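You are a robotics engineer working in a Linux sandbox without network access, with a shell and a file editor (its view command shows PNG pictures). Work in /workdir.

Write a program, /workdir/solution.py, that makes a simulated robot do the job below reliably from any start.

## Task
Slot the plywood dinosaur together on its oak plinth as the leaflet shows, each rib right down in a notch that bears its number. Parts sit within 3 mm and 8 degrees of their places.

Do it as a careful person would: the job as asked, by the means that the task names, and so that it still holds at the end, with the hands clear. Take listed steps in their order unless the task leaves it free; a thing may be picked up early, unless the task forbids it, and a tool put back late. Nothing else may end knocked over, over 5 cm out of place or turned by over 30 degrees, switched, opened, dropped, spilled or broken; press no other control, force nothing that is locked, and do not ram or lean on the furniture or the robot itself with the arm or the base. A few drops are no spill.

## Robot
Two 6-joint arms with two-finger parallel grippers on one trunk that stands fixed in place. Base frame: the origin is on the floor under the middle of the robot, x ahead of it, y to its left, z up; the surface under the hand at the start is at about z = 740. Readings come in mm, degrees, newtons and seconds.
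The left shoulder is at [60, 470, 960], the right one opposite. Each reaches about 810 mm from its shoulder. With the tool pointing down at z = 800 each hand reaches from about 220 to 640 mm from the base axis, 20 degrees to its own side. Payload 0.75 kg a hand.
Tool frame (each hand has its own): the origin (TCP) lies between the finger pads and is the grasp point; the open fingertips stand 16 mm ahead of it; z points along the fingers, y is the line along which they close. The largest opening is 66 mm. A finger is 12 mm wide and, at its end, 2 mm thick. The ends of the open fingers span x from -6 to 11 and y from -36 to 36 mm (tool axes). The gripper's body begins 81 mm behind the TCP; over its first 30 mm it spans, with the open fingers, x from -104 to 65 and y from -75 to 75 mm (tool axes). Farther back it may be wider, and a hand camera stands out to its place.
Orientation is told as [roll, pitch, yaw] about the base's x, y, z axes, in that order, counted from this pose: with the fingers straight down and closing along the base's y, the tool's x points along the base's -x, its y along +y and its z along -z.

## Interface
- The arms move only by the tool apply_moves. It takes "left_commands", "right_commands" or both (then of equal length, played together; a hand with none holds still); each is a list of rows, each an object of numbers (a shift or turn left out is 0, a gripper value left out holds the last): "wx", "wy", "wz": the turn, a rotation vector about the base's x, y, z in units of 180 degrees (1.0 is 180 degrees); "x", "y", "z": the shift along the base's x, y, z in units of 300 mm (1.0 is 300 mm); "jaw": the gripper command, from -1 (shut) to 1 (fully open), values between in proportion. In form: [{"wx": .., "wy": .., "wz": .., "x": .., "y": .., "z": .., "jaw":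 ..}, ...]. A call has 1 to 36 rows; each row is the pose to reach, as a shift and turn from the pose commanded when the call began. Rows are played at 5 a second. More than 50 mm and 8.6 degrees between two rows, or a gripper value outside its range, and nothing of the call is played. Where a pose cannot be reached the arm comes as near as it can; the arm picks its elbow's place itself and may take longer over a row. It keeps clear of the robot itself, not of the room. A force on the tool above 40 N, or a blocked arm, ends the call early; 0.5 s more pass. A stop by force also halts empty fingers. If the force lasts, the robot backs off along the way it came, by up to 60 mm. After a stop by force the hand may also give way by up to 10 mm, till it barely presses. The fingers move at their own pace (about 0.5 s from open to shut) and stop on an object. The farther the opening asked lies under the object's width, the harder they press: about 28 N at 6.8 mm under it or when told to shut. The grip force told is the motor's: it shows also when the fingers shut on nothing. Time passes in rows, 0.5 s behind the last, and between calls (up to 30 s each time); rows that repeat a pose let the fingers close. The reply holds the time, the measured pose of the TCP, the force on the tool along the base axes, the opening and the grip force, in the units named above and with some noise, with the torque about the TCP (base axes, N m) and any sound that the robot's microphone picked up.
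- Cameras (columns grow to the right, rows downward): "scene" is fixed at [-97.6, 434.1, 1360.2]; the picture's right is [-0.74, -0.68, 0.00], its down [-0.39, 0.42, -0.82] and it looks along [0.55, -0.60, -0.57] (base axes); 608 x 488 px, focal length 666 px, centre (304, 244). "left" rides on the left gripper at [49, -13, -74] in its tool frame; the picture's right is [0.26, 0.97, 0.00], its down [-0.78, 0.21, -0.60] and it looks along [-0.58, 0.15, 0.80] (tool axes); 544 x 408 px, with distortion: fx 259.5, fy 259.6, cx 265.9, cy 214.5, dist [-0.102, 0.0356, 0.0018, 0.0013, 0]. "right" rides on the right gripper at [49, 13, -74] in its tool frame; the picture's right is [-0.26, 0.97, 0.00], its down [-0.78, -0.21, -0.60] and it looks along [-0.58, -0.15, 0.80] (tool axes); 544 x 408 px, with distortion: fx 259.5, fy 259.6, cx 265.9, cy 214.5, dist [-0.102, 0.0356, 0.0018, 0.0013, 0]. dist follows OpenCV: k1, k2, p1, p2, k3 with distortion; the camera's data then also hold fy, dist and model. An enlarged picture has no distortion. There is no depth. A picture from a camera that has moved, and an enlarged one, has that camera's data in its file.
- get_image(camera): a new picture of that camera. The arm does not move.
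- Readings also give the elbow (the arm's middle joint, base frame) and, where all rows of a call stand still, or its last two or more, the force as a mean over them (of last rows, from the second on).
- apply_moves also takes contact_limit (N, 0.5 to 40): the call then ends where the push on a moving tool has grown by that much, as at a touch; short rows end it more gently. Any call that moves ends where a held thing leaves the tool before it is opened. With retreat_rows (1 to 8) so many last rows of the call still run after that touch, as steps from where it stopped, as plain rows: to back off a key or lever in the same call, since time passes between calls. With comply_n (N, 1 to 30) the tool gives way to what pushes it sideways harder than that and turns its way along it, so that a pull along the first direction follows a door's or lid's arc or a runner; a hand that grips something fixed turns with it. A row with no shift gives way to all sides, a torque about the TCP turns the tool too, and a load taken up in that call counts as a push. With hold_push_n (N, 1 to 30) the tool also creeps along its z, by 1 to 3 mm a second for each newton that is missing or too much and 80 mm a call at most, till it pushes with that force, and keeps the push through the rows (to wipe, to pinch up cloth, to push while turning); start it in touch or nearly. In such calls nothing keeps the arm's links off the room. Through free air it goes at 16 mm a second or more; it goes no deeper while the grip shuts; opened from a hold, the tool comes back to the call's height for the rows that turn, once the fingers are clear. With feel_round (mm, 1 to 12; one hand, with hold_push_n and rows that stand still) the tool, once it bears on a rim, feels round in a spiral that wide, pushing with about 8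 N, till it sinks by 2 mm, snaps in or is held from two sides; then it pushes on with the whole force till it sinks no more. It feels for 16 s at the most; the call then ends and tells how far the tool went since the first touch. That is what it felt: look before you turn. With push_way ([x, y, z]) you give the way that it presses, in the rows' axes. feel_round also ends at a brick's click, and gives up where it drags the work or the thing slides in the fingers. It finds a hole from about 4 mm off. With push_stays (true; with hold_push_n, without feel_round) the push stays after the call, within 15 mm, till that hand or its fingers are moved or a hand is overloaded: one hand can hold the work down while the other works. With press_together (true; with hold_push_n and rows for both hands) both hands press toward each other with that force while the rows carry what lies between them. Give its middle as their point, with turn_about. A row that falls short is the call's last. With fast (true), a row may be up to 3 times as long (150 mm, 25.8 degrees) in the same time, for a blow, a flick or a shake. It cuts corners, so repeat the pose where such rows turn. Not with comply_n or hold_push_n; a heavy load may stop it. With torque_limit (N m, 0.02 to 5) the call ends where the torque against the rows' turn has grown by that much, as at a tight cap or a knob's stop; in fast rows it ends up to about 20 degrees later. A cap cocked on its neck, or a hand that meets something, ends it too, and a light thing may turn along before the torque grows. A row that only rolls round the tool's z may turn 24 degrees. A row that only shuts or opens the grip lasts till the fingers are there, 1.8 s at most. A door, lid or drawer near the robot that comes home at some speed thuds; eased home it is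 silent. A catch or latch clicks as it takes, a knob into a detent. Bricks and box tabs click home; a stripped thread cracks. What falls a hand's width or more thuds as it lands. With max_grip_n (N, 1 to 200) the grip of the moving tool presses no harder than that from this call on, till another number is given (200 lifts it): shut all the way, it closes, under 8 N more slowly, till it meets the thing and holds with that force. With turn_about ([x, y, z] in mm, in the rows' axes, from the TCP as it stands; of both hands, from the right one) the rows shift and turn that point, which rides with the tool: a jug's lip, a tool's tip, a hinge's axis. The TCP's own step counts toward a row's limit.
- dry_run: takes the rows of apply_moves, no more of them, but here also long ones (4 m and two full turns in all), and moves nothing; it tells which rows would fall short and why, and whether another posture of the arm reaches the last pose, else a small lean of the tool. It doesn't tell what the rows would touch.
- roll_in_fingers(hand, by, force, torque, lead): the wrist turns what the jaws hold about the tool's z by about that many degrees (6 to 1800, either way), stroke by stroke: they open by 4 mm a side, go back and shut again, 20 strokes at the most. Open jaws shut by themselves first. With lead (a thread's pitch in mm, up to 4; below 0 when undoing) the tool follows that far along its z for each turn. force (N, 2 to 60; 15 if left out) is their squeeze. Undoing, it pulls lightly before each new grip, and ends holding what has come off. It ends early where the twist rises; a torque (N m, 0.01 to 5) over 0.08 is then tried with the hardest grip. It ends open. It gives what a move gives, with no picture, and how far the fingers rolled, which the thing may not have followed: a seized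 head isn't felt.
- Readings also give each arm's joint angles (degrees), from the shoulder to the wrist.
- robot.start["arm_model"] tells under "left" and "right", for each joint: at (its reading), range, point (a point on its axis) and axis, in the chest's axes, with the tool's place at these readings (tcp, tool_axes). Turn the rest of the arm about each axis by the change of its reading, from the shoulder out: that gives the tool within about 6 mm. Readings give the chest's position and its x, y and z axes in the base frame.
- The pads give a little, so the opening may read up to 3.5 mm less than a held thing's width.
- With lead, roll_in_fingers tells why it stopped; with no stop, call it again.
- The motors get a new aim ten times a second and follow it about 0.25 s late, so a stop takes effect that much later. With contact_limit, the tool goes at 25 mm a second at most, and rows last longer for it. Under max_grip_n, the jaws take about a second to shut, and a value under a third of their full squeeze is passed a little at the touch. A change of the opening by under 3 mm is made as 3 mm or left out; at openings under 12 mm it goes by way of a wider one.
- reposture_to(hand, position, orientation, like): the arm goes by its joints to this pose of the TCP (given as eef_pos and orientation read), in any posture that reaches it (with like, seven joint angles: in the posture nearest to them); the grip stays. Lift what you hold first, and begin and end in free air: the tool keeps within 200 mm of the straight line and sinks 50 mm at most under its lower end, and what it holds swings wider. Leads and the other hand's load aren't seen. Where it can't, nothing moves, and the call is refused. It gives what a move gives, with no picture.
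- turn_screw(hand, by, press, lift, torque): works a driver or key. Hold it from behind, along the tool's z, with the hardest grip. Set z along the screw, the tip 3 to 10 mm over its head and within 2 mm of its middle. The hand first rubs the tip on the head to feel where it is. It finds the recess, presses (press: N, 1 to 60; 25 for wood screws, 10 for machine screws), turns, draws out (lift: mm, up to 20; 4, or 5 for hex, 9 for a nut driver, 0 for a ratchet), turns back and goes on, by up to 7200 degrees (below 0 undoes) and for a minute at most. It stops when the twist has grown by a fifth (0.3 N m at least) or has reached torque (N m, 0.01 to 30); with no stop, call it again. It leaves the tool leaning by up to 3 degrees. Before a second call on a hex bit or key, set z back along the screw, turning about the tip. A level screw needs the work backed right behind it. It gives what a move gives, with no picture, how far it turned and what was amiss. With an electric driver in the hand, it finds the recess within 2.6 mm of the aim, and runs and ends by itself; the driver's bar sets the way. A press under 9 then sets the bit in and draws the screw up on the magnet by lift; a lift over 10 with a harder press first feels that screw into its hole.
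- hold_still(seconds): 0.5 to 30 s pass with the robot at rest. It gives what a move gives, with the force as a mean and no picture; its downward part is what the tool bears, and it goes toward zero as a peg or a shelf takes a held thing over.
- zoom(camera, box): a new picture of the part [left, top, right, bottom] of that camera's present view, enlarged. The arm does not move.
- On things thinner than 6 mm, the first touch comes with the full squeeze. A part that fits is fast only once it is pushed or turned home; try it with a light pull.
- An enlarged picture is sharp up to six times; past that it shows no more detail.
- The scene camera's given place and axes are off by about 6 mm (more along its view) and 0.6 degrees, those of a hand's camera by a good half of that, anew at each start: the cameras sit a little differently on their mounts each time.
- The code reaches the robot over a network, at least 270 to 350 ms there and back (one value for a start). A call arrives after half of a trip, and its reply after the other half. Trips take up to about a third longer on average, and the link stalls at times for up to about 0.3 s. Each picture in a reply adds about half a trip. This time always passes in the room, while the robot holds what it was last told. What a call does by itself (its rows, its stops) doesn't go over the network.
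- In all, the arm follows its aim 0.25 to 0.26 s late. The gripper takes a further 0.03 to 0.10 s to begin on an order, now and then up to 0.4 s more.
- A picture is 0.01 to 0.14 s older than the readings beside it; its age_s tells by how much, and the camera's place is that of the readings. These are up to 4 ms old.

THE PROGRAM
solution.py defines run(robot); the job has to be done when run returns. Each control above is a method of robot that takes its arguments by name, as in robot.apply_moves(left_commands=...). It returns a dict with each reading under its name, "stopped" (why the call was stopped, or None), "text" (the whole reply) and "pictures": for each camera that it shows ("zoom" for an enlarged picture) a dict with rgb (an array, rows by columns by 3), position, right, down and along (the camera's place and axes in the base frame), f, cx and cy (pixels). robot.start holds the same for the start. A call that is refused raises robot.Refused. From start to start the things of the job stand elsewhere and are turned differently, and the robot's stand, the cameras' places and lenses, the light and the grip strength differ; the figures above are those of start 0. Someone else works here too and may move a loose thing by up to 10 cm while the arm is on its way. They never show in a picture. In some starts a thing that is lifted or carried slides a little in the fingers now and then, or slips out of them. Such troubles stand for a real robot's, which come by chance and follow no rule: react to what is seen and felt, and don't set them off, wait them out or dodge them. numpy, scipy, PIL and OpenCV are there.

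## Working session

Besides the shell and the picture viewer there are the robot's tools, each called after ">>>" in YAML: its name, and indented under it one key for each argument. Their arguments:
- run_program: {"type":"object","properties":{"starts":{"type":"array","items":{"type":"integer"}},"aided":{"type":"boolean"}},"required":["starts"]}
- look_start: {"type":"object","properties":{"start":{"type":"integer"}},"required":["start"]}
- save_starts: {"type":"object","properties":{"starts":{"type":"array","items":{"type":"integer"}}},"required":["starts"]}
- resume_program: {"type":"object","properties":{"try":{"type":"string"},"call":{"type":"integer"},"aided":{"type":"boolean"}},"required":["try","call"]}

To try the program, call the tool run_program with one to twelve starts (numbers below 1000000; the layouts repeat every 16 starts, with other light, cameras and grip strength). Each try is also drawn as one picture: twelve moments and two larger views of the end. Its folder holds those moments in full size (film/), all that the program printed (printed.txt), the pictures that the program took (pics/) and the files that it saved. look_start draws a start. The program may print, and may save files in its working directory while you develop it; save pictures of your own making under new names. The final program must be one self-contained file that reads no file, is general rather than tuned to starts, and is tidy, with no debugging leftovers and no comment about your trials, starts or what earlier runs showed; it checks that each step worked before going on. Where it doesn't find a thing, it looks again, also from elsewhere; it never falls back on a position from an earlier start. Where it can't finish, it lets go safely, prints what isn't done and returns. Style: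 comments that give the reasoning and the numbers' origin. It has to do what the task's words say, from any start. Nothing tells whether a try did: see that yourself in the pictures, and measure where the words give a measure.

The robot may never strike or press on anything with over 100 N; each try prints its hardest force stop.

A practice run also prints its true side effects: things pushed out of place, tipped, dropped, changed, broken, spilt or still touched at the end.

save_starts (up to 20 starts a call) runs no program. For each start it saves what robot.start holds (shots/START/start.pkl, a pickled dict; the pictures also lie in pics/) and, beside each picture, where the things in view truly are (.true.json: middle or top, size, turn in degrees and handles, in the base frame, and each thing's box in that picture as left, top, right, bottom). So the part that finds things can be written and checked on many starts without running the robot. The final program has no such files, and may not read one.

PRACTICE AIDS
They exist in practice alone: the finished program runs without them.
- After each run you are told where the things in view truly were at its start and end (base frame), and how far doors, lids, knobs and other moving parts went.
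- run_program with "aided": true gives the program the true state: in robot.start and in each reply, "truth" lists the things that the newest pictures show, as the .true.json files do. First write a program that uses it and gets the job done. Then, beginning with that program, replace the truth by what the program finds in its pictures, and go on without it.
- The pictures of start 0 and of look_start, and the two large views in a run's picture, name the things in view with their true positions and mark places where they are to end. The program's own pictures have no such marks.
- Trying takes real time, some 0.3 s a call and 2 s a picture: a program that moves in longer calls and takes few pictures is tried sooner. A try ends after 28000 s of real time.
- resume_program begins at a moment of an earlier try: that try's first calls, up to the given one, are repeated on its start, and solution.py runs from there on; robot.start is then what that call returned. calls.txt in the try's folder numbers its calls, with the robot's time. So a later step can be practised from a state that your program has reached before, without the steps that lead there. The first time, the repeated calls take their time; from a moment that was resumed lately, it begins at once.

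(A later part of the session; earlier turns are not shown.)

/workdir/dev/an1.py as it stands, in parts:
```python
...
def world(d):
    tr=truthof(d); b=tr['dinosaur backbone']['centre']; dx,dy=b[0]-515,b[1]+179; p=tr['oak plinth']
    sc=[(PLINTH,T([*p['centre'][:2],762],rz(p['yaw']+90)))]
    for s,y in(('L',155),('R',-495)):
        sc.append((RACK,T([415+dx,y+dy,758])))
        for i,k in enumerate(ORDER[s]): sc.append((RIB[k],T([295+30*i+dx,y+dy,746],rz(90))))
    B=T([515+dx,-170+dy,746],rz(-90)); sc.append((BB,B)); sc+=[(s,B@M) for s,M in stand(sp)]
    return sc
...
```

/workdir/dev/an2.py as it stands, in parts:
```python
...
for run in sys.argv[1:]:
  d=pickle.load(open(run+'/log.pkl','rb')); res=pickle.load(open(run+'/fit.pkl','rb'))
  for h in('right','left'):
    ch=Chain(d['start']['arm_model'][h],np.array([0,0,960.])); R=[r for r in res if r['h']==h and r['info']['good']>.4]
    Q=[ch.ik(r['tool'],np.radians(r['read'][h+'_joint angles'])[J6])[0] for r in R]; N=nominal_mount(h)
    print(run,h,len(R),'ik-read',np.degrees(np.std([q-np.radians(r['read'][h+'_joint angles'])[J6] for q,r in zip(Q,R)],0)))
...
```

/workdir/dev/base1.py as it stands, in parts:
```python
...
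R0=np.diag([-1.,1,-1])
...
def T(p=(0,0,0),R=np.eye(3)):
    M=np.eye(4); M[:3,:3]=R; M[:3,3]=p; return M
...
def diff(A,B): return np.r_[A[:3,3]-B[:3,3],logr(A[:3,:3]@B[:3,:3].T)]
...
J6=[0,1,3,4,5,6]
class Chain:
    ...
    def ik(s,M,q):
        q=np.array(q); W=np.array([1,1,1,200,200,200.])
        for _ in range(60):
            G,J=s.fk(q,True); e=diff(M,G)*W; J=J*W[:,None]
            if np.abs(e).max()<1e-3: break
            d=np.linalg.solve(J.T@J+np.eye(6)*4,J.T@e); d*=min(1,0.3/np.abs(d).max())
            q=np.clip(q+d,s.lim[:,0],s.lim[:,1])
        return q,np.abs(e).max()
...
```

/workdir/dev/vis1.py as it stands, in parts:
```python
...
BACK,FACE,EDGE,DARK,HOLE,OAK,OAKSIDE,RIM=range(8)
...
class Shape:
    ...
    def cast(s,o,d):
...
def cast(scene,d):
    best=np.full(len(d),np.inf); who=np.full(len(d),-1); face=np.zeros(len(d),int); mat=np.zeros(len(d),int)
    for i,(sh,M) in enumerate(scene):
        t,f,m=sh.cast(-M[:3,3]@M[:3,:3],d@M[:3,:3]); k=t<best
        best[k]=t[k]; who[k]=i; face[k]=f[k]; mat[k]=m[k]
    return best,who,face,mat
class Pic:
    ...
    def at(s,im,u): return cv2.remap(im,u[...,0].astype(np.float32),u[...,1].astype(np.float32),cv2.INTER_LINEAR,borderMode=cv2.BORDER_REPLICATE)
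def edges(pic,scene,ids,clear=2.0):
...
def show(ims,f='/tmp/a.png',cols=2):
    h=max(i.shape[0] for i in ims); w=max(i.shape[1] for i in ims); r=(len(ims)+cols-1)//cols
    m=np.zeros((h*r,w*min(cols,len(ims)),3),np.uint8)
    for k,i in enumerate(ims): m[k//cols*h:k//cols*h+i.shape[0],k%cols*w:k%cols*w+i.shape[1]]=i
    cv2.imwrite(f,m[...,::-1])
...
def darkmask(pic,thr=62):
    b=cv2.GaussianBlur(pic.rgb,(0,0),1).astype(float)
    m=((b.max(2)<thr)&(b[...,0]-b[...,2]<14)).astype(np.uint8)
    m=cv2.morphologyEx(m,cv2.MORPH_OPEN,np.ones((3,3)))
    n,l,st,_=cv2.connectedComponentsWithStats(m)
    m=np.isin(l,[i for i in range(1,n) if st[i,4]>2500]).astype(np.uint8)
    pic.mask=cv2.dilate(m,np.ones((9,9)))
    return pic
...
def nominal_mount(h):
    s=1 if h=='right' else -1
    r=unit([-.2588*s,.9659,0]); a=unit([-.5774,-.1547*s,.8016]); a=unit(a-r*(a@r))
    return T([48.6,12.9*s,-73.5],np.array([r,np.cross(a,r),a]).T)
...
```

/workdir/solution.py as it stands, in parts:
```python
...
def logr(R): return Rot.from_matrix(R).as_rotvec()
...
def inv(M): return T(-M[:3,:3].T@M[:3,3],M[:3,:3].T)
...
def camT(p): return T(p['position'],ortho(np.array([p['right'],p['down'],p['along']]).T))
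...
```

```bash
cd /workdir; cat > dev/an4.py <<'E'
import sys; sys.path.insert(0,'/workdir/dev')
from vis1 import *
run,h=sys.argv[1:3]
d=pickle.load(open(run+'/log.pkl','rb'))
ch=Chain(d['start']['arm_model'][h],np.array([0,0,960.])); qp=np.radians(d['start'][h+'_joint angles'])[J6]
np.set_printoptions(formatter={'float':lambda v:'%6.2f'%v})
for tag,r,cmd in d['log'][int(sys.argv[3]):int(sys.argv[4])]:
    M=T(r[h+'_eef_pos'],Rot.from_euler('xyz',r[h+'_orientation'],degrees=True).as_matrix()@R0)
    q=ch.ik(M,np.radians(r[h+'_joint angles'])[J6])[0]; qc=ch.ik(cmd[h],q)[0]
    print('%5.1f'%r['t'],np.degrees(q-qp),np.degrees(qc-q),diff(cmd[h],M)[:3]); qp=q
print(r['text'])
E
python3 dev/an4.py runs/007_start9 right 0 26; python3 dev/an4.py runs/004_start0 right 0 28
```

```text
  1.3 [ -0.04  -0.03  -0.02  -0.00   0.09   0.04] [  0.00   0.00   0.00   0.00   0.00   0.00] [  0.00   0.00   0.00]
  4.3 [ -0.00   0.00  -0.00   0.00   0.00  -0.00] [  0.00   0.00   0.00   0.00   0.00   0.00] [  0.00   0.00   0.00]
  6.4 [  0.98  15.78  -4.54  -1.59 -15.42 -24.93] [  0.38   0.75  -1.17  -0.64   0.18   0.43] [  3.28   3.74  -0.28]
  9.7 [-12.28 -14.83  19.52 -21.41 -14.15  53.84] [ -0.29  -0.87  -0.21  -0.05   0.23   0.21] [  1.47  -2.14   7.66]
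 12.4 [  7.45  11.19 -17.04  23.70  22.88 -29.82] [  0.22   0.87  -1.10   0.03   0.53  -0.11] [  1.87   3.13  -1.38]
 15.1 [-22.09 -24.87  27.67   5.42 -20.49 -15.79] [ -0.29  -0.56   0.05  -0.11  -0.20  -0.22] [  0.85  -2.11   3.44]
 17.7 [ 12.94  27.50 -35.98   3.30  18.88  14.97] [  0.07   0.71  -1.10   0.42   0.70  -0.13] [  1.57   2.84  -0.08]
 20.4 [-24.83 -21.10  31.89   8.84 -18.60 -63.32] [  0.16  -0.97   0.42  -0.76  -0.91   0.50] [  0.61  -1.54   4.35]
 23.3 [ 32.51  -5.29   8.96 -34.37  -8.70  94.68] [ -0.07   1.09  -0.81   0.39   0.06  -0.18] [  3.06   2.18  -2.87]
 25.8 [-21.11   4.39 -14.55  20.71  12.81 -59.05] [ -0.00   0.65  -0.49  -0.50  -0.20   0.18] [  3.39  -1.07  -1.71]
 28.6 [ 22.00  12.47 -14.72   2.30  15.52   5.99] [  0.51   0.71  -0.95  -0.33   0.42   0.62] [  1.09   3.79  -0.67]
 31.5 [-34.72 -25.87  34.29  13.52 -32.32 -50.06] [  0.59  -0.88   0.77  -1.50  -1.47   1.61] [ -0.57  -0.73   1.62]
 33.6 [  0.99   1.27   1.27 -11.78  -6.42  16.93] [  0.90   0.79   0.41  -2.87  -0.92   3.30] [ -0.20  -0.07  -6.83]
 36.3 [ 29.99  22.35 -34.99  -8.43  43.65  20.74] [  0.47   0.59  -0.63  -0.55   0.15   0.46] [  1.62   2.40  -1.09]
 39.6 [ -6.94  -3.19  13.70 -12.41 -32.19  54.45] [ -0.22  -0.95  -0.40   0.01   0.49   0.08] [  1.47  -1.58   9.25]
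 42.2 [ 20.76  12.18 -20.34 -13.72  19.21  12.84] [  0.10   0.98  -1.74   0.30   0.98  -0.11] [  2.78   3.76   0.54]
 45.3 [-35.78  -9.62   9.58  19.61   3.79 -39.43] [ -0.17  -0.51  -1.19  -0.13   0.82   0.08] [  3.13  -1.58   9.95]
 47.4 [  2.93   2.05   2.33   3.45  -1.77  11.57] [ -0.01   0.58   0.25   0.44  -0.16  -0.12] [ -1.37   1.17  -5.47]
 50.3 [ 22.84 -10.85  19.80  -6.56 -24.82 -15.12] [  0.34  -0.84   0.30  -0.68  -0.24   0.77] [ -0.51   0.75   4.64]
 52.8 [ -1.31  13.05 -29.06  -5.09  25.69  20.26] [ -0.25   0.76  -0.94  -0.05   0.45   0.20] [  3.43  -0.76  -1.07]
 55.4 [-22.02   2.28   5.75  18.65  -5.46 -12.59] [ -0.20   0.62  -0.12   0.05   0.19  -0.18] [ -0.39  -1.44  -4.31]
 57.9 [ -0.58 -12.92  20.53  -9.76 -20.89 -15.93] [  0.06  -0.89   0.21  -1.18  -0.47   0.95] [  1.39  -2.00   6.02]
 60.8 [ 28.52  12.82 -28.49  -3.92  28.05  31.12] [  0.14   0.86  -1.35   0.28   0.73   0.14] [  2.05   3.71  -0.05]
 63.8 [-26.46 -14.14  29.45  10.15 -13.03 -27.01] [ -0.03  -0.58   0.12  -0.37  -0.48   0.51] [  1.67  -1.03   3.18]
 66.3 [-19.15   9.03 -28.25   0.30  22.69 -29.89] [  0.23   0.57  -0.48  -0.82  -0.15   0.48] [  2.60  -1.60  -1.80]
 69.7 [ -3.38  40.15 -59.75   6.80  21.74 -83.00] [ -0.02  -2.72   4.99  -0.54  -3.84  -0.82] [  0.35  -1.91   0.92]
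t: 69.7
left_eef_pos: [249.3, 330.9, 1052.9]
left_orientation: [0.7, -0.4, -0.2]
left_force: [-0.4, -0.2, -0.1]
left_mean force: [-0.23, 0.23, 0.22]
left_ft_torque: [0.05, -0.01, 0.0]
left_finger_gap: 66.0
left_gripper_force: 0.0
left_joint angles: [37.0, -23.5, 0.0, 114.7, -0.8, 89.0, 36.8]
left_elbow: [8.0, 509.2, 1258.9]
right_eef_pos: [614.9, -585.5, 936.6]
right_orientation: [1.6, -7.7, 81.1]
right_force: [-9.2, 2.9, -1.5]
right_mean force: [-10.04, 2.83, -2.35]
right_ft_torque: [-0.07, -0.15, -0.04]
right_finger_gap: 66.0
right_gripper_force: 0.0
right_joint angles: [-14.4, 54.1, 0.0, 27.0, 7.6, 101.2, -94.3]
right_elbow: [329.0, -539.0, 1088.0]
right joints allow a turn about the tool's z of: [270.0, -80.0]
chest position: [-0.2, -0.0, 959.9]
chest axes: [[1.0, 0.0, 0.0], [0.0, 1.0, 0.0], [0.0, 0.0, 1.0]]
  2.1 [-20.47  -0.70  22.77   0.30 -23.70 -20.53] [ -0.24   1.44  -0.91  -0.37   0.43  -0.13] [  3.80  -0.90  -7.00]
  3.5 [  1.08   2.71  -0.66   3.00   2.18   2.37] [  0.18   1.74  -2.25  -0.37   1.25   0.50] [  4.05   3.93  -2.85]
  5.5 [ -0.09   0.07  -0.22  -0.84   0.08  -0.37] [ -0.11   0.92  -1.53  -0.29   0.41   0.12] [  5.38   2.34   0.08]
  7.5 [ -0.40  -0.01  -0.04  -0.45  -0.64  -0.78] [ -0.08   0.18  -0.99  -0.58   0.31   0.15] [  4.55   0.51   3.37]
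  9.4 [ -0.44  -0.05   0.11  -0.88  -0.65  -0.61] [ -0.02  -0.52  -0.59  -0.46   0.20   0.01] [  3.06   0.43   7.11]
 11.3 [ -0.27  -0.11   0.17  -0.88  -0.38  -0.43] [ -0.12  -1.16  -0.26  -0.33  -0.16  -0.32] [  3.30   0.10  10.60]
 13.5 [ -0.61  -0.93   0.85  -0.44  -1.15  -1.38] [  0.11  -0.98  -0.61  -0.64   0.24   0.31] [  2.88   0.83  10.94]
 15.4 [ -0.29  -0.61   0.20  -0.81  -0.38  -0.55] [  0.03  -1.12  -0.30  -0.58  -0.12   0.11] [  2.98   0.32  10.63]
 17.4 [ -0.38  -0.69   0.48  -0.69  -0.81  -0.67] [  0.04  -1.18  -0.28  -0.64  -0.07   0.03] [  2.82  -0.02  11.07]
 19.3 [ -0.51  -0.74   0.32  -0.67  -0.49  -0.90] [  0.17  -1.20  -0.11  -0.73  -0.33   0.18] [  2.28   0.59  10.36]
 21.3 [  0.00  -0.11   0.15  -0.06  -0.12   0.03] [  0.17  -1.09  -0.26  -0.66  -0.20   0.16] [  2.38   0.89  10.26]
 23.2 [  0.20  -0.07   0.05   0.60  -0.04   0.10] [  0.35  -0.27  -0.81  -0.51   0.59   0.80] [  0.92   2.18   6.37]
 25.1 [  0.48   0.01  -0.09   0.40   0.67   1.25] [  0.25   0.47  -1.22  -0.16   0.67   0.30] [  1.78   3.32   2.43]
 27.1 [  0.21  -0.01  -0.40   0.98   0.81   0.42] [  0.41   1.23  -1.32  -0.39   0.62   0.64] [  1.68   3.93  -3.16]
 29.0 [  0.48   0.66  -0.41   0.78   0.67   0.86] [  0.30   1.32  -1.41  -0.42   0.69   0.52] [  2.30   3.30  -3.50]
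 31.0 [  0.38   0.72  -0.44   0.44   0.67   0.76] [  0.30   1.35  -1.47  -0.11   0.77   0.51] [  1.56   4.03  -3.49]
 32.9 [  0.29   0.98  -0.92   1.03   1.19   0.53] [  0.38   1.12  -1.05  -0.39   0.33   0.73] [  1.35   3.51  -3.83]
 34.9 [  0.58   0.45  -0.08   0.39   0.23   1.47] [  0.17   1.43  -1.47  -0.03   0.85   0.01] [  1.68   3.24  -4.12]
 36.9 [  0.17   1.11  -0.82   1.08   1.06   0.39] [  0.37   1.07  -1.15  -0.36   0.54   0.37] [  1.05   3.33  -2.95]
 38.8 [  0.03   0.03  -0.07   0.00   0.04   0.03] [  0.35   1.04  -1.08  -0.36   0.51   0.34] [  1.05   3.03  -3.05]
 40.9 [ -2.85  -3.67   2.81  -5.32  -5.15  -6.08] [  0.20  -1.29   0.11  -1.05  -0.34   0.41] [  2.08  -0.71  10.06]
 43.0 [  3.03   3.28  -2.62   5.10   5.41   6.32] [  0.16   1.42  -1.27  -0.15   0.25   0.09] [  2.75   3.53  -5.25]
 45.0 [ -1.36  -0.55   0.96  -2.54  -2.39  -2.91] [  0.02  -1.02  -0.23  -0.61  -0.35   0.00] [  3.50   0.50   9.30]
 47.0 [  0.01  -0.09   0.09  -0.07  -0.07   0.03] [  0.01  -0.93  -0.31  -0.55  -0.28  -0.03] [  3.50   0.70   9.00]
 48.9 [ -0.02  -0.02  -0.03  -0.00   0.05  -0.02] [  0.03  -0.91  -0.28  -0.54  -0.33  -0.01] [  3.40   0.80   8.70]
 51.6 [ -6.16  30.11 -50.27  21.35  45.30 -14.12] [  0.18   2.27  -3.68  -0.22   1.70   0.26] [  2.57   1.53  -3.77]
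 55.1 [ 16.23 -12.08  35.86 -35.37 -58.45  14.52] [  0.40  -1.08  -1.39  -1.01   0.69   1.02] [  4.17   6.03  18.51]
 58.2 [ -9.57 -15.52  26.92  -0.05 -13.66  -6.85] [  0.08  -1.33  -0.21  -1.10   0.17   0.99] [  4.07   0.73  12.71]
t: 58.2
left_eef_pos: [316.5, 158.4, 1063.9]
left_orientation: [0.6, 0.5, -0.1]
left_force: [-0.7, -0.2, 0.5]
left_ft_torque: [0.0, 0.01, -0.03]
left_finger_gap: 65.9
left_gripper_force: 0.1
left_joint angles: [50.5, 9.2, 0.0, 77.5, 0.0, 94.1, 50.4]
left_elbow: [128.1, 387.1, 1247.0]
right_eef_pos: [443.7, -181.4, 848.5]
right_orientation: [-4.3, -14.2, 15.7]
right_force: [6.3, 6.1, -1.3]
right_ft_torque: [-0.08, 0.07, -0.02]
right_finger_gap: 65.9
right_gripper_force: 0.1
right_joint angles: [41.0, 26.6, 0.0, 95.6, -13.5, 47.6, 34.1]
right_elbow: [202.0, -347.1, 1201.2]
right joints allow a turn about the tool's z of: [140.0, -210.0]
chest position: [0.1, -0.0, 960.0]
chest axes: [[1.0, 0.0, 0.0], [0.0, 1.0, 0.0], [0.0, 0.0, 1.0]]
```

```bash
cd /workdir; python3 - <<'E'
import sys; sys.path.insert(0,'dev')
from vis1 import *
d=pickle.load(open('runs/004_start0/log.pkl','rb'))
for p in d['pics'][22:]:
    h=p['cam']; r=p['read']
    tool=T(r[h+'_eef_pos'],Rot.from_euler('xyz',r[h+'_orientation'],degrees=True).as_matrix()@R0)
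    e=inv(nominal_mount(h))@inv(tool)@camT(p)
    print(p['name'],p['f'],p['cx'],p['cy'],e[:3,3],np.degrees(logr(e[:3,:3])),[k for k in p if k not in('rgb','f','cx','cy','position','right','down','along','cam','name','truth','read')])
print({k:v for k,v in d['pics'][25].items() if k not in('rgb','read','truth')})
E
grep -n "zoom" runs/004_start0/*.py solution.py 2>/dev/null | head; ls runs/004_start0 runs/004_start0/pics | head -30
```

```text
id22 259.5 265.9 214.5 [0.51 0.01 0.13] [ 0.12  0.14 -0.24] ['fy', 'dist', 'model', 'age_s']
id23 259.5 265.9 214.5 [ 0.39 -0.05  0.09] [ 0.09  0.16 -0.22] ['fy', 'dist', 'model', 'age_s']
plinth 259.5 265.9 214.5 [0.03 0.78 0.49] [ 0.31  0.05 -0.17] ['fy', 'dist', 'model', 'age_s']
plinthz 240.7 266.9 216.1 [0.03 0.78 0.49] [ 0.31  0.06 -0.16] ['age_s']
bb-60 240.7 266.9 216.1 [ 0.48 -0.6   0.81] [-0.1   0.04 -0.06] ['age_s']
bba-60 481.8 415.2 352.1 [ 0.48 -0.59  0.67] [-0.11  0.04 -0.06] ['age_s']
bbb-60 481.0 72.8 429.1 [ 0.48 -0.57  0.53] [-0.11  0.05 -0.06] ['age_s']
bb-180 240.7 266.9 216.1 [0.16 0.31 0.54] [ 0.12  0.12 -0.22] ['age_s']
bba-180 481.8 415.2 352.1 [0.06 0.24 0.46] [ 0.12  0.12 -0.22] ['age_s']
bbb-180 481.0 72.8 429.1 [0.06 0.32 0.4 ] [ 0.12  0.12 -0.21] ['age_s']
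bb-300 240.7 266.9 216.1 [ 0.61 -0.04  0.45] [ 0.05  0.12 -0.17] ['age_s']
bba-300 481.8 415.2 352.1 [ 0.51 -0.02  0.31] [ 0.05  0.12 -0.17] ['age_s']
bbb-300 481.0 72.8 429.1 [ 0.51 -0.09  0.23] [ 0.05  0.12 -0.17] ['age_s']
rack 259.5 265.9 214.5 [ 0.04 -0.45 -0.05] [ 0.06  0.11 -0.29] ['fy', 'dist', 'model', 'age_s']
rackz 479.8 260.8 428.9 [ 0.04 -0.51  0.03] [ 0.06  0.1  -0.3 ] ['age_s']
rack2 259.5 265.9 214.5 [ 0.21 -0.25 -0.12] [ 0.02  0.09 -0.2 ] ['fy', 'dist', 'model', 'age_s']
rackz2 656.6 261.7 496.9 [ 0.3  -0.27 -0.14] [ 0.02  0.11 -0.19] ['age_s']
rackf 259.5 265.9 214.5 [0.75 0.17 0.28] [ 0.13  0.09 -0.2 ] ['fy', 'dist', 'model', 'age_s']
rackfz 485.0 260.5 371.0 [0.75 0.1  0.21] [ 0.14  0.09 -0.2 ] ['age_s']
fing 259.5 265.9 214.5 [-0.1  -0.27 -0.65] [ 0.05 -0.02  0.06] ['fy', 'dist', 'model', 'age_s']
fingz 1019.1 263.8 339.3 [-0.   -0.27 -0.65] [ 0.04 -0.02  0.07] ['age_s']
fing2 259.5 265.9 214.5 [-0.22 -0.16 -0.84] [ 0.08 -0.01  0.15] ['fy', 'dist', 'model', 'age_s']
fingz2 1019.1 263.8 339.3 [-0.22 -0.16 -0.84] [ 0.08 -0.    0.15] ['age_s']
{'position': array([ 425.4, -141.8, 1025.5]), 'right': array([0.01, 1.  , 0.01]), 'down': array([ 1.  , -0.01,  0.05]), 'along': array([ 0.05,  0.01, -1.  ]), 'f': 240.7, 'cx': 266.9, 'cy': 216.1, 'age_s': 0.029, 'cam': 'right', 'name': 'plinthz'}
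runs/004_start0/solution.py:79:    def zoom(s,c,box,name=''): return s.keep(s.robot.zoom(camera=c,box=[float(v) for v in box]),c,name)
runs/004_start0/solution.py:97:    b.go(h,b.look(h,[440,-139,762],[0.05,0,-1],260,[1,0,0])); b.img(h,'plinth'); b.zoom(h,[0,0,544,408],'plinthz')
runs/004_start0/solution.py:100:        b.go(h,b.look(h,[515,y,815],[1,0,-0.75],170,[0,0,1])); b.zoom(h,[0,0,544,408],'bb%d'%y)
runs/004_start0/solution.py:101:        b.zoom(h,[60,40,332,244],'bba%d'%y); b.zoom(h,[230,0,502,204],'bbb%d'%y)
runs/004_start0/solution.py:105:        b.go(h,T([415,-495,960],rz(yaw)@R0)); b.img(h,'rack'); b.zoom(h,[136,0,408,204],'rackz')
runs/004_start0/solution.py:106:        b.go(h,T([445,-495,900],rz(yaw)@R0),jaw=-0.5,hold=3); b.img(h,'rack2'); b.zoom(h,[170,30,370,180],'rackz2')
runs/004_start0/solution.py:108:    b.go(h,b.look(h,[400,-495,850],[1,0,-1],220,[0,0,1])); b.img(h,'rackf'); b.zoom(h,[136,30,408,234],'rackfz')
runs/004_start0/solution.py:111:    b.go('left',b.look('left',[350,-60,1010],[0,-1,-0.15],260,[0,0,1])); b.img('left','fing'); b.zoom('left',[200,130,336,232],'fingz')
runs/004_start0/solution.py:112:    b.go(h,T([350,-60,960],R0)); b.img('left','fing2'); b.zoom('left',[200,130,336,232],'fingz2')
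solution.py:79:    def zoom(s,c,box,name=''): return s.keep(s.robot.zoom(camera=c,box=[float(v) for v in box]),c,name)
runs/004_start0:
calls.txt
film
film.png
log.pkl
pics
printed.txt
solution.py

runs/004_start0/pics:
000_left.json
000_left.png
000_right.json
000_right.png
000_scene.json
000_scene.png
003_right.json
003_right.png
006_right.json
006_right.png
008_right.json
008_right.png
010_right.json
010_right.png
013_right.json
013_right.png
015_right.json
015_right.png
017_right.json
017_right.png
```

```bash
cd /workdir; sed "s/ch.ik(r\['tool'\],/ch.ik(r['cam']@inv(nominal_mount(h)),/; s/for name,idx in(.*/for name,idx in(('+base',range(18)),):/" dev/an2.py > /tmp/an2b.py; python3 /tmp/an2b.py runs/007_start9 runs/007_start14 | grep rms
python3 - <<'E'
import sys; sys.path.insert(0,'/workdir/dev')
from an1 import *
names='BACK FACE EDGE DARK HOLE OAK OAKSIDE RIM'.split()
for run in('runs/007_start9','runs/007_start14'):
  d=pickle.load(open(run+'/log.pkl','rb')); res=pickle.load(open(run+'/fit.pkl','rb')); W=world(d)
  for h in('right','left'):
    acc={k:[] for k in range(8)}
    for p,r in list(zip(d['pics'],res))[::2]:
        if p['cam']!=h: continue
        pic=darkmask(Pic(p)); sc=[(s,inv(r['true'])@L) for s,L in W]; E=edges(pic,sc,range(len(sc)),2.5); k=np.ones(len(E['u']),bool)
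        for sg,m in((-1,E['a']),(1,E['b'])):
            c=np.log(pic.at(pic.im,(E['u']+sg*2*E['n'])[None])[0])
            for j in range(8): acc[j].append(c[m==j])
    B=np.median(np.vstack(acc[0]),0); print(run,h,np.exp(B))
    for j in range(8):
        c=np.vstack(acc[j])-B; f=np.c_[c[:,1],c[:,0]-c[:,1],c[:,1]-c[:,2]]
        print('   %8s %5d'%(names[j],len(c)),np.median(f,0),(np.percentile(f,84,0)-np.percentile(f,16,0))/2)
E
```

```text
   +base rms [0.19 0.19 0.13 0.04 0.05 0.04] 
   +base rms [0.11 0.16 0.14 0.04 0.03 0.03] 
   +base rms [0.21 0.21 0.27 0.07 0.08 0.03] 
   +base rms [0.12 0.13 0.1  0.03 0.02 0.03] 
runs/007_start9 right [109.95 110.89 108.18]
       BACK 11013 [ 0.  0. -0.] [0.23 0.02 0.02]
       FACE 11284 [-0.11  0.16  0.33] [0.38 0.03 0.06]
       EDGE 17764 [0.24 0.15 0.29] [0.3  0.03 0.05]
       DARK 10084 [-0.75  0.2   0.18] [0.4  0.05 0.08]
       HOLE  3179 [-1.29  0.22  0.3 ] [0.45 0.1  0.17]
        OAK  2672 [-0.13  0.26  0.29] [0.14 0.03 0.06]
    OAKSIDE  1401 [-0.67  0.24  0.25] [0.29 0.04 0.06]
        RIM  2755 [-0.23  0.16  0.28] [0.24 0.02 0.05]
runs/007_start9 left [125.9  118.19 111.59]
       BACK  7350 [ 0. -0. -0.] [0.15 0.02 0.03]
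       FACE  8028 [-0.16  0.16  0.33] [0.28 0.03 0.05]
       EDGE 11366 [0.23 0.13 0.27] [0.25 0.02 0.05]
       DARK  5863 [-0.75  0.2   0.21] [0.4  0.05 0.09]
       HOLE  1661 [-1.    0.19  0.3 ] [0.38 0.04 0.08]
        OAK  1724 [-0.19  0.27  0.31] [0.1  0.01 0.04]
    OAKSIDE  2069 [-0.63  0.24  0.26] [0.16 0.05 0.1 ]
        RIM  1761 [-0.12  0.15  0.28] [0.11 0.01 0.02]
runs/007_start14 right [113.88 110.24 105.23]
       BACK 12438 [ 0. -0. -0.] [0.23 0.02 0.02]
       FACE 12369 [-0.22  0.16  0.33] [0.31 0.03 0.05]
       EDGE 20326 [0.16 0.14 0.28] [0.31 0.02 0.04]
       DARK 11648 [-0.71  0.19  0.17] [0.4  0.05 0.09]
       HOLE  3994 [-1.09  0.2   0.29] [0.41 0.09 0.16]
        OAK  3094 [-0.13  0.24  0.26] [0.17 0.02 0.04]
    OAKSIDE   958 [-0.83  0.21  0.22] [0.39 0.06 0.08]
        RIM  3035 [-0.39  0.14  0.26] [0.19 0.02 0.05]
runs/007_start14 left [134.58 121.81 112.5 ]
       BACK  7704 [ 0.  0. -0.] [0.15 0.02 0.03]
       FACE  7424 [-0.22  0.15  0.32] [0.25 0.02 0.05]
       EDGE 11181 [0.12 0.12 0.26] [0.3  0.03 0.05]
       DARK  5849 [-0.74  0.19  0.21] [0.36 0.05 0.1 ]
       HOLE  1552 [-1.01  0.19  0.29] [0.33 0.05 0.1 ]
        OAK  1690 [-0.15  0.25  0.29] [0.1  0.02 0.04]
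    OAKSIDE  1027 [-0.76  0.23  0.26] [0.13 0.07 0.13]
        RIM  1909 [-0.22  0.14  0.26] [0.1  0.01 0.02]
```

```bash
cd /workdir; python3 - <<'E'
import sys; sys.path.insert(0,'/workdir/dev')
from an1 import *
names='BACK FACE EDGE DARK HOLE OAK OAKSIDE RIM'.split()
for run in('runs/007_start9','runs/007_start14'):
  d=pickle.load(open(run+'/log.pkl','rb')); res=pickle.load(open(run+'/fit.pkl','rb')); W=world(d)
  for h in('right','left'):
    acc={k:[] for k in range(8)}
    for p,r in list(zip(d['pics'],res))[::4]:
        if p['cam']!=h: continue
        pic=darkmask(Pic(p)); sc=[(s,inv(r['true'])@L) for s,L in W]
        U=np.stack(np.meshgrid(np.arange(0,544,2),np.arange(0,408,2)),-1); m=cast(sc,pic.ray(U.reshape(-1,2)))[3].reshape(U.shape[:2]); m[pic.mask[::2,::2]>0]=9
        for j in range(8): acc[j].append(np.log(pic.im[::2,::2][cv2.erode((m==j).astype(np.uint8),np.ones((5,5)))>0]))
    B=np.median(np.vstack(acc[0]),0); print(run,h,np.exp(B))
    for j in range(8):
        c=np.vstack(acc[j])-B; f=np.c_[c[:,1],c[:,0]-c[:,1],c[:,1]-c[:,2]]
        if len(c): print('   %8s %5d'%(names[j],len(c)),np.median(f,0),(np.percentile(f,84,0)-np.percentile(f,16,0))/2)
p=d['pics'][1]; print(p['rgb'][60:130:3,250].astype(int).T)
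E
```

```text
runs/007_start9 right [131. 132. 130.]
       BACK 194615 [ 0. -0.  0.] [0.3  0.02 0.03]
       FACE  7116 [-0.26  0.17  0.36] [0.37 0.03 0.05]
       EDGE   367 [-0.24  0.21  0.41] [0.25 0.03 0.06]
       DARK 10399 [-0.79  0.18  0.15] [0.26 0.04 0.05]
       HOLE    18 [-1.26  0.15  0.16] [0.16 0.04 0.08]
        OAK 55379 [-0.35  0.28  0.34] [0.12 0.02 0.05]
    OAKSIDE   196 [-0.91  0.27  0.29] [0.09 0.03 0.04]
        RIM   773 [-0.61  0.17  0.33] [0.2  0.02 0.05]
runs/007_start9 left [152. 144. 138.]
       BACK 96845 [0.   0.02 0.01] [0.14 0.02 0.02]
       FACE  4856 [-0.43  0.17  0.36] [0.22 0.02 0.03]
       EDGE   106 [-0.07  0.19  0.38] [0.28 0.04 0.05]
       DARK  6322 [-0.83  0.19  0.15] [0.19 0.03 0.03]
       HOLE    36 [-1.32  0.18  0.23] [0.12 0.07 0.12]
        OAK  1447 [-0.37  0.29  0.36] [0.1  0.01 0.03]
    OAKSIDE   149 [-1.    0.3   0.39] [0.11 0.01 0.03]
        RIM    43 [-0.25  0.16  0.31] [0.04 0.01 0.01]
runs/007_start14 right [132. 128. 124.]
       BACK 214247 [ 0.   -0.01  0.  ] [0.27 0.02 0.03]
       FACE  7702 [-0.37  0.17  0.36] [0.25 0.02 0.03]
       EDGE   386 [-0.09  0.18  0.36] [0.39 0.03 0.05]
       DARK 14422 [-0.76  0.18  0.15] [0.29 0.04 0.05]
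       HOLE    56 [-1.1   0.15  0.11] [0.22 0.04 0.1 ]
        OAK 51908 [-0.37  0.26  0.31] [0.15 0.02 0.05]
    OAKSIDE    15 [-1.33  0.24  0.31] [0.1  0.03 0.08]
        RIM   320 [-0.6   0.16  0.33] [0.19 0.01 0.02]
runs/007_start14 left [155. 141. 133.]
       BACK 81789 [0.   0.01 0.01] [0.15 0.03 0.02]
       FACE  6567 [-0.44  0.16  0.36] [0.19 0.02 0.03]
       EDGE    94 [0.08 0.16 0.36] [0.25 0.03 0.04]
       DARK  6606 [-0.79  0.18  0.15] [0.13 0.03 0.04]
       HOLE     7 [-1.39  0.19  0.1 ] [0.41 0.07 0.15]
        OAK  4644 [-0.29  0.29  0.38] [0.1  0.02 0.03]
    OAKSIDE   420 [-0.94  0.28  0.4 ] [0.11 0.02 0.03]
        RIM   136 [-0.35  0.15  0.31] [0.08 0.01 0.02]
[[103 102 106 101 101  98  97  56  43  85  89  90  90  93  93  95 101 106 108 111 111 116 102  90]
 [ 74  74  76  72  72  70  71  38  27  60  61  63  64  66  67  69  74  77  78  80  78  85  81  84]
 [ 49  48  52  48  49  46  48  23  13  42  41  43  44  45  45  46  50  51  50  51  49  57  61  77]]
```

```bash
cd /workdir; python3 - <<'E'
import sys; sys.path.insert(0,'/workdir/dev')
from vis1 import *
ims=[]
for s in range(16):
    d=pickle.load(open(f'shots/{s}/start.pkl','rb')); out=[]
    for h in('left','right'):
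        im=d['pictures'][h]['rgb']; ims.append(cv2.resize(im,None,fx=.42,fy=.42,interpolation=cv2.INTER_AREA))
        c=np.log(cv2.GaussianBlur(im,(0,0),1.5).astype(float)+6).reshape(-1,3); f=np.c_[c.mean(1),c[:,0]-c[:,1],c[:,1]-c[:,2]]; f=f[f[:,0]>np.log(55)]
        top=f[:len(f)//2]; m=np.median(f,0); g=f-m; k=(g[:,1]>.2)&(g[:,2]>.2)&(g[:,1]>.65*g[:,2])
        out.append('%s wb %s oak %s n%d noise %.1f'%(h,np.r_[np.exp(m[0]),m[1:]].round(2),np.median(g[k],0).round(2),k.sum(),np.median(np.abs(cv2.Laplacian(im[...,1].astype(float),-1)))))
    print(s,*out)
show(ims,'/tmp/a.png',8)
E
```

```text
0 left wb [137.98   0.02   0.04] oak [-0.35  0.29  0.36] n13426 noise 2.0 right wb [119.64   0.04   0.07] oak [-0.27  0.26  0.32] n13828 noise 3.0
1 left wb [134.     0.01   0.01] oak [-0.56  0.3   0.37] n10264 noise 5.0 right wb [116.29   0.06   0.08] oak [-0.28  0.24  0.26] n22641 noise 3.0
2 left wb [143.54   0.06   0.06] oak [-0.43  0.29  0.37] n9286 noise 3.0 right wb [110.95   0.06   0.07] oak [-0.22  0.24  0.28] n16869 noise 3.0
3 left wb [123.94   0.03   0.06] oak [-0.48  0.3   0.38] n9169 noise 4.0 right wb [119.86   0.08   0.1 ] oak [-0.21  0.25  0.3 ] n16808 noise 5.0
4 left wb [168.81   0.06   0.01] oak [-0.42  0.3   0.37] n14885 noise 6.0 right wb [139.65   0.06   0.04] oak [-0.2   0.25  0.28] n26402 noise 4.0
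5 left wb [150.08  -0.08  -0.05] oak [-0.42  0.3   0.36] n7461 noise 3.0 right wb [138.74  -0.02   0.  ] oak [-0.26  0.25  0.29] n15353 noise 4.0
6 left wb [150.05   0.05   0.12] oak [-0.43  0.28  0.33] n3934 noise 2.0 right wb [124.44   0.07   0.12] oak [-0.21  0.26  0.32] n17952 noise 4.0
7 left wb [149.31   0.02   0.03] oak [-0.57  0.3   0.39] n3641 noise 2.0 right wb [118.62   0.05   0.09] oak [-0.22  0.24  0.27] n31061 noise 3.0
8 left wb [137.66  -0.02   0.01] oak [-0.53  0.3   0.39] n9381 noise 3.0 right wb [120.67   0.03   0.02] oak [-0.3   0.25  0.3 ] n16480 noise 4.0
9 left wb [151.04   0.05   0.04] oak [nan nan nan] n0 noise 3.0 right wb [118.     0.01   0.04] oak [-0.28  0.26  0.32] n19439 noise 5.0
10 left wb [145.27   0.03   0.04] oak [-0.33  0.29  0.36] n12121 noise 2.0 right wb [133.88   0.08   0.11] oak [-0.16  0.23  0.25] n17718 noise 5.0
11 left wb [136.67  -0.02  -0.01] oak [-0.38  0.29  0.36] n13559 noise 3.0 right wb [108.     0.04   0.06] oak [-0.14  0.23  0.24] n12568 noise 4.0
12 left wb [129.84   0.06   0.07] oak [-0.79  0.21  0.24] n135 noise 3.0 right wb [117.36   0.17   0.13] oak [-0.23  0.26  0.31] n16069 noise 3.0
13 left wb [126.43   0.1    0.09] oak [-0.43  0.29  0.38] n6524 noise 3.0 right wb [140.83   0.08   0.09] oak [-0.28  0.27  0.34] n14330 noise 3.0
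14 left wb [136.78   0.08   0.06] oak [-0.81  0.21  0.24] n213 noise 4.0 right wb [112.65   0.05   0.08] oak [-0.27  0.24  0.26] n17431 noise 3.0
15 left wb [142.25   0.05   0.06] oak [-0.54  0.29  0.37] n16348 noise 2.0 right wb [127.3    0.03   0.1 ] oak [-0.28  0.24  0.26] n19925 noise 3.0
numpy/_core/fromnumeric.py:3860: RuntimeWarning: Mean of empty slice.
  return _methods._mean(a, axis=axis, dtype=dtype,
numpy/_core/_methods.py:136: RuntimeWarning: invalid value encountered in divide
  ret = um.true_divide(
```

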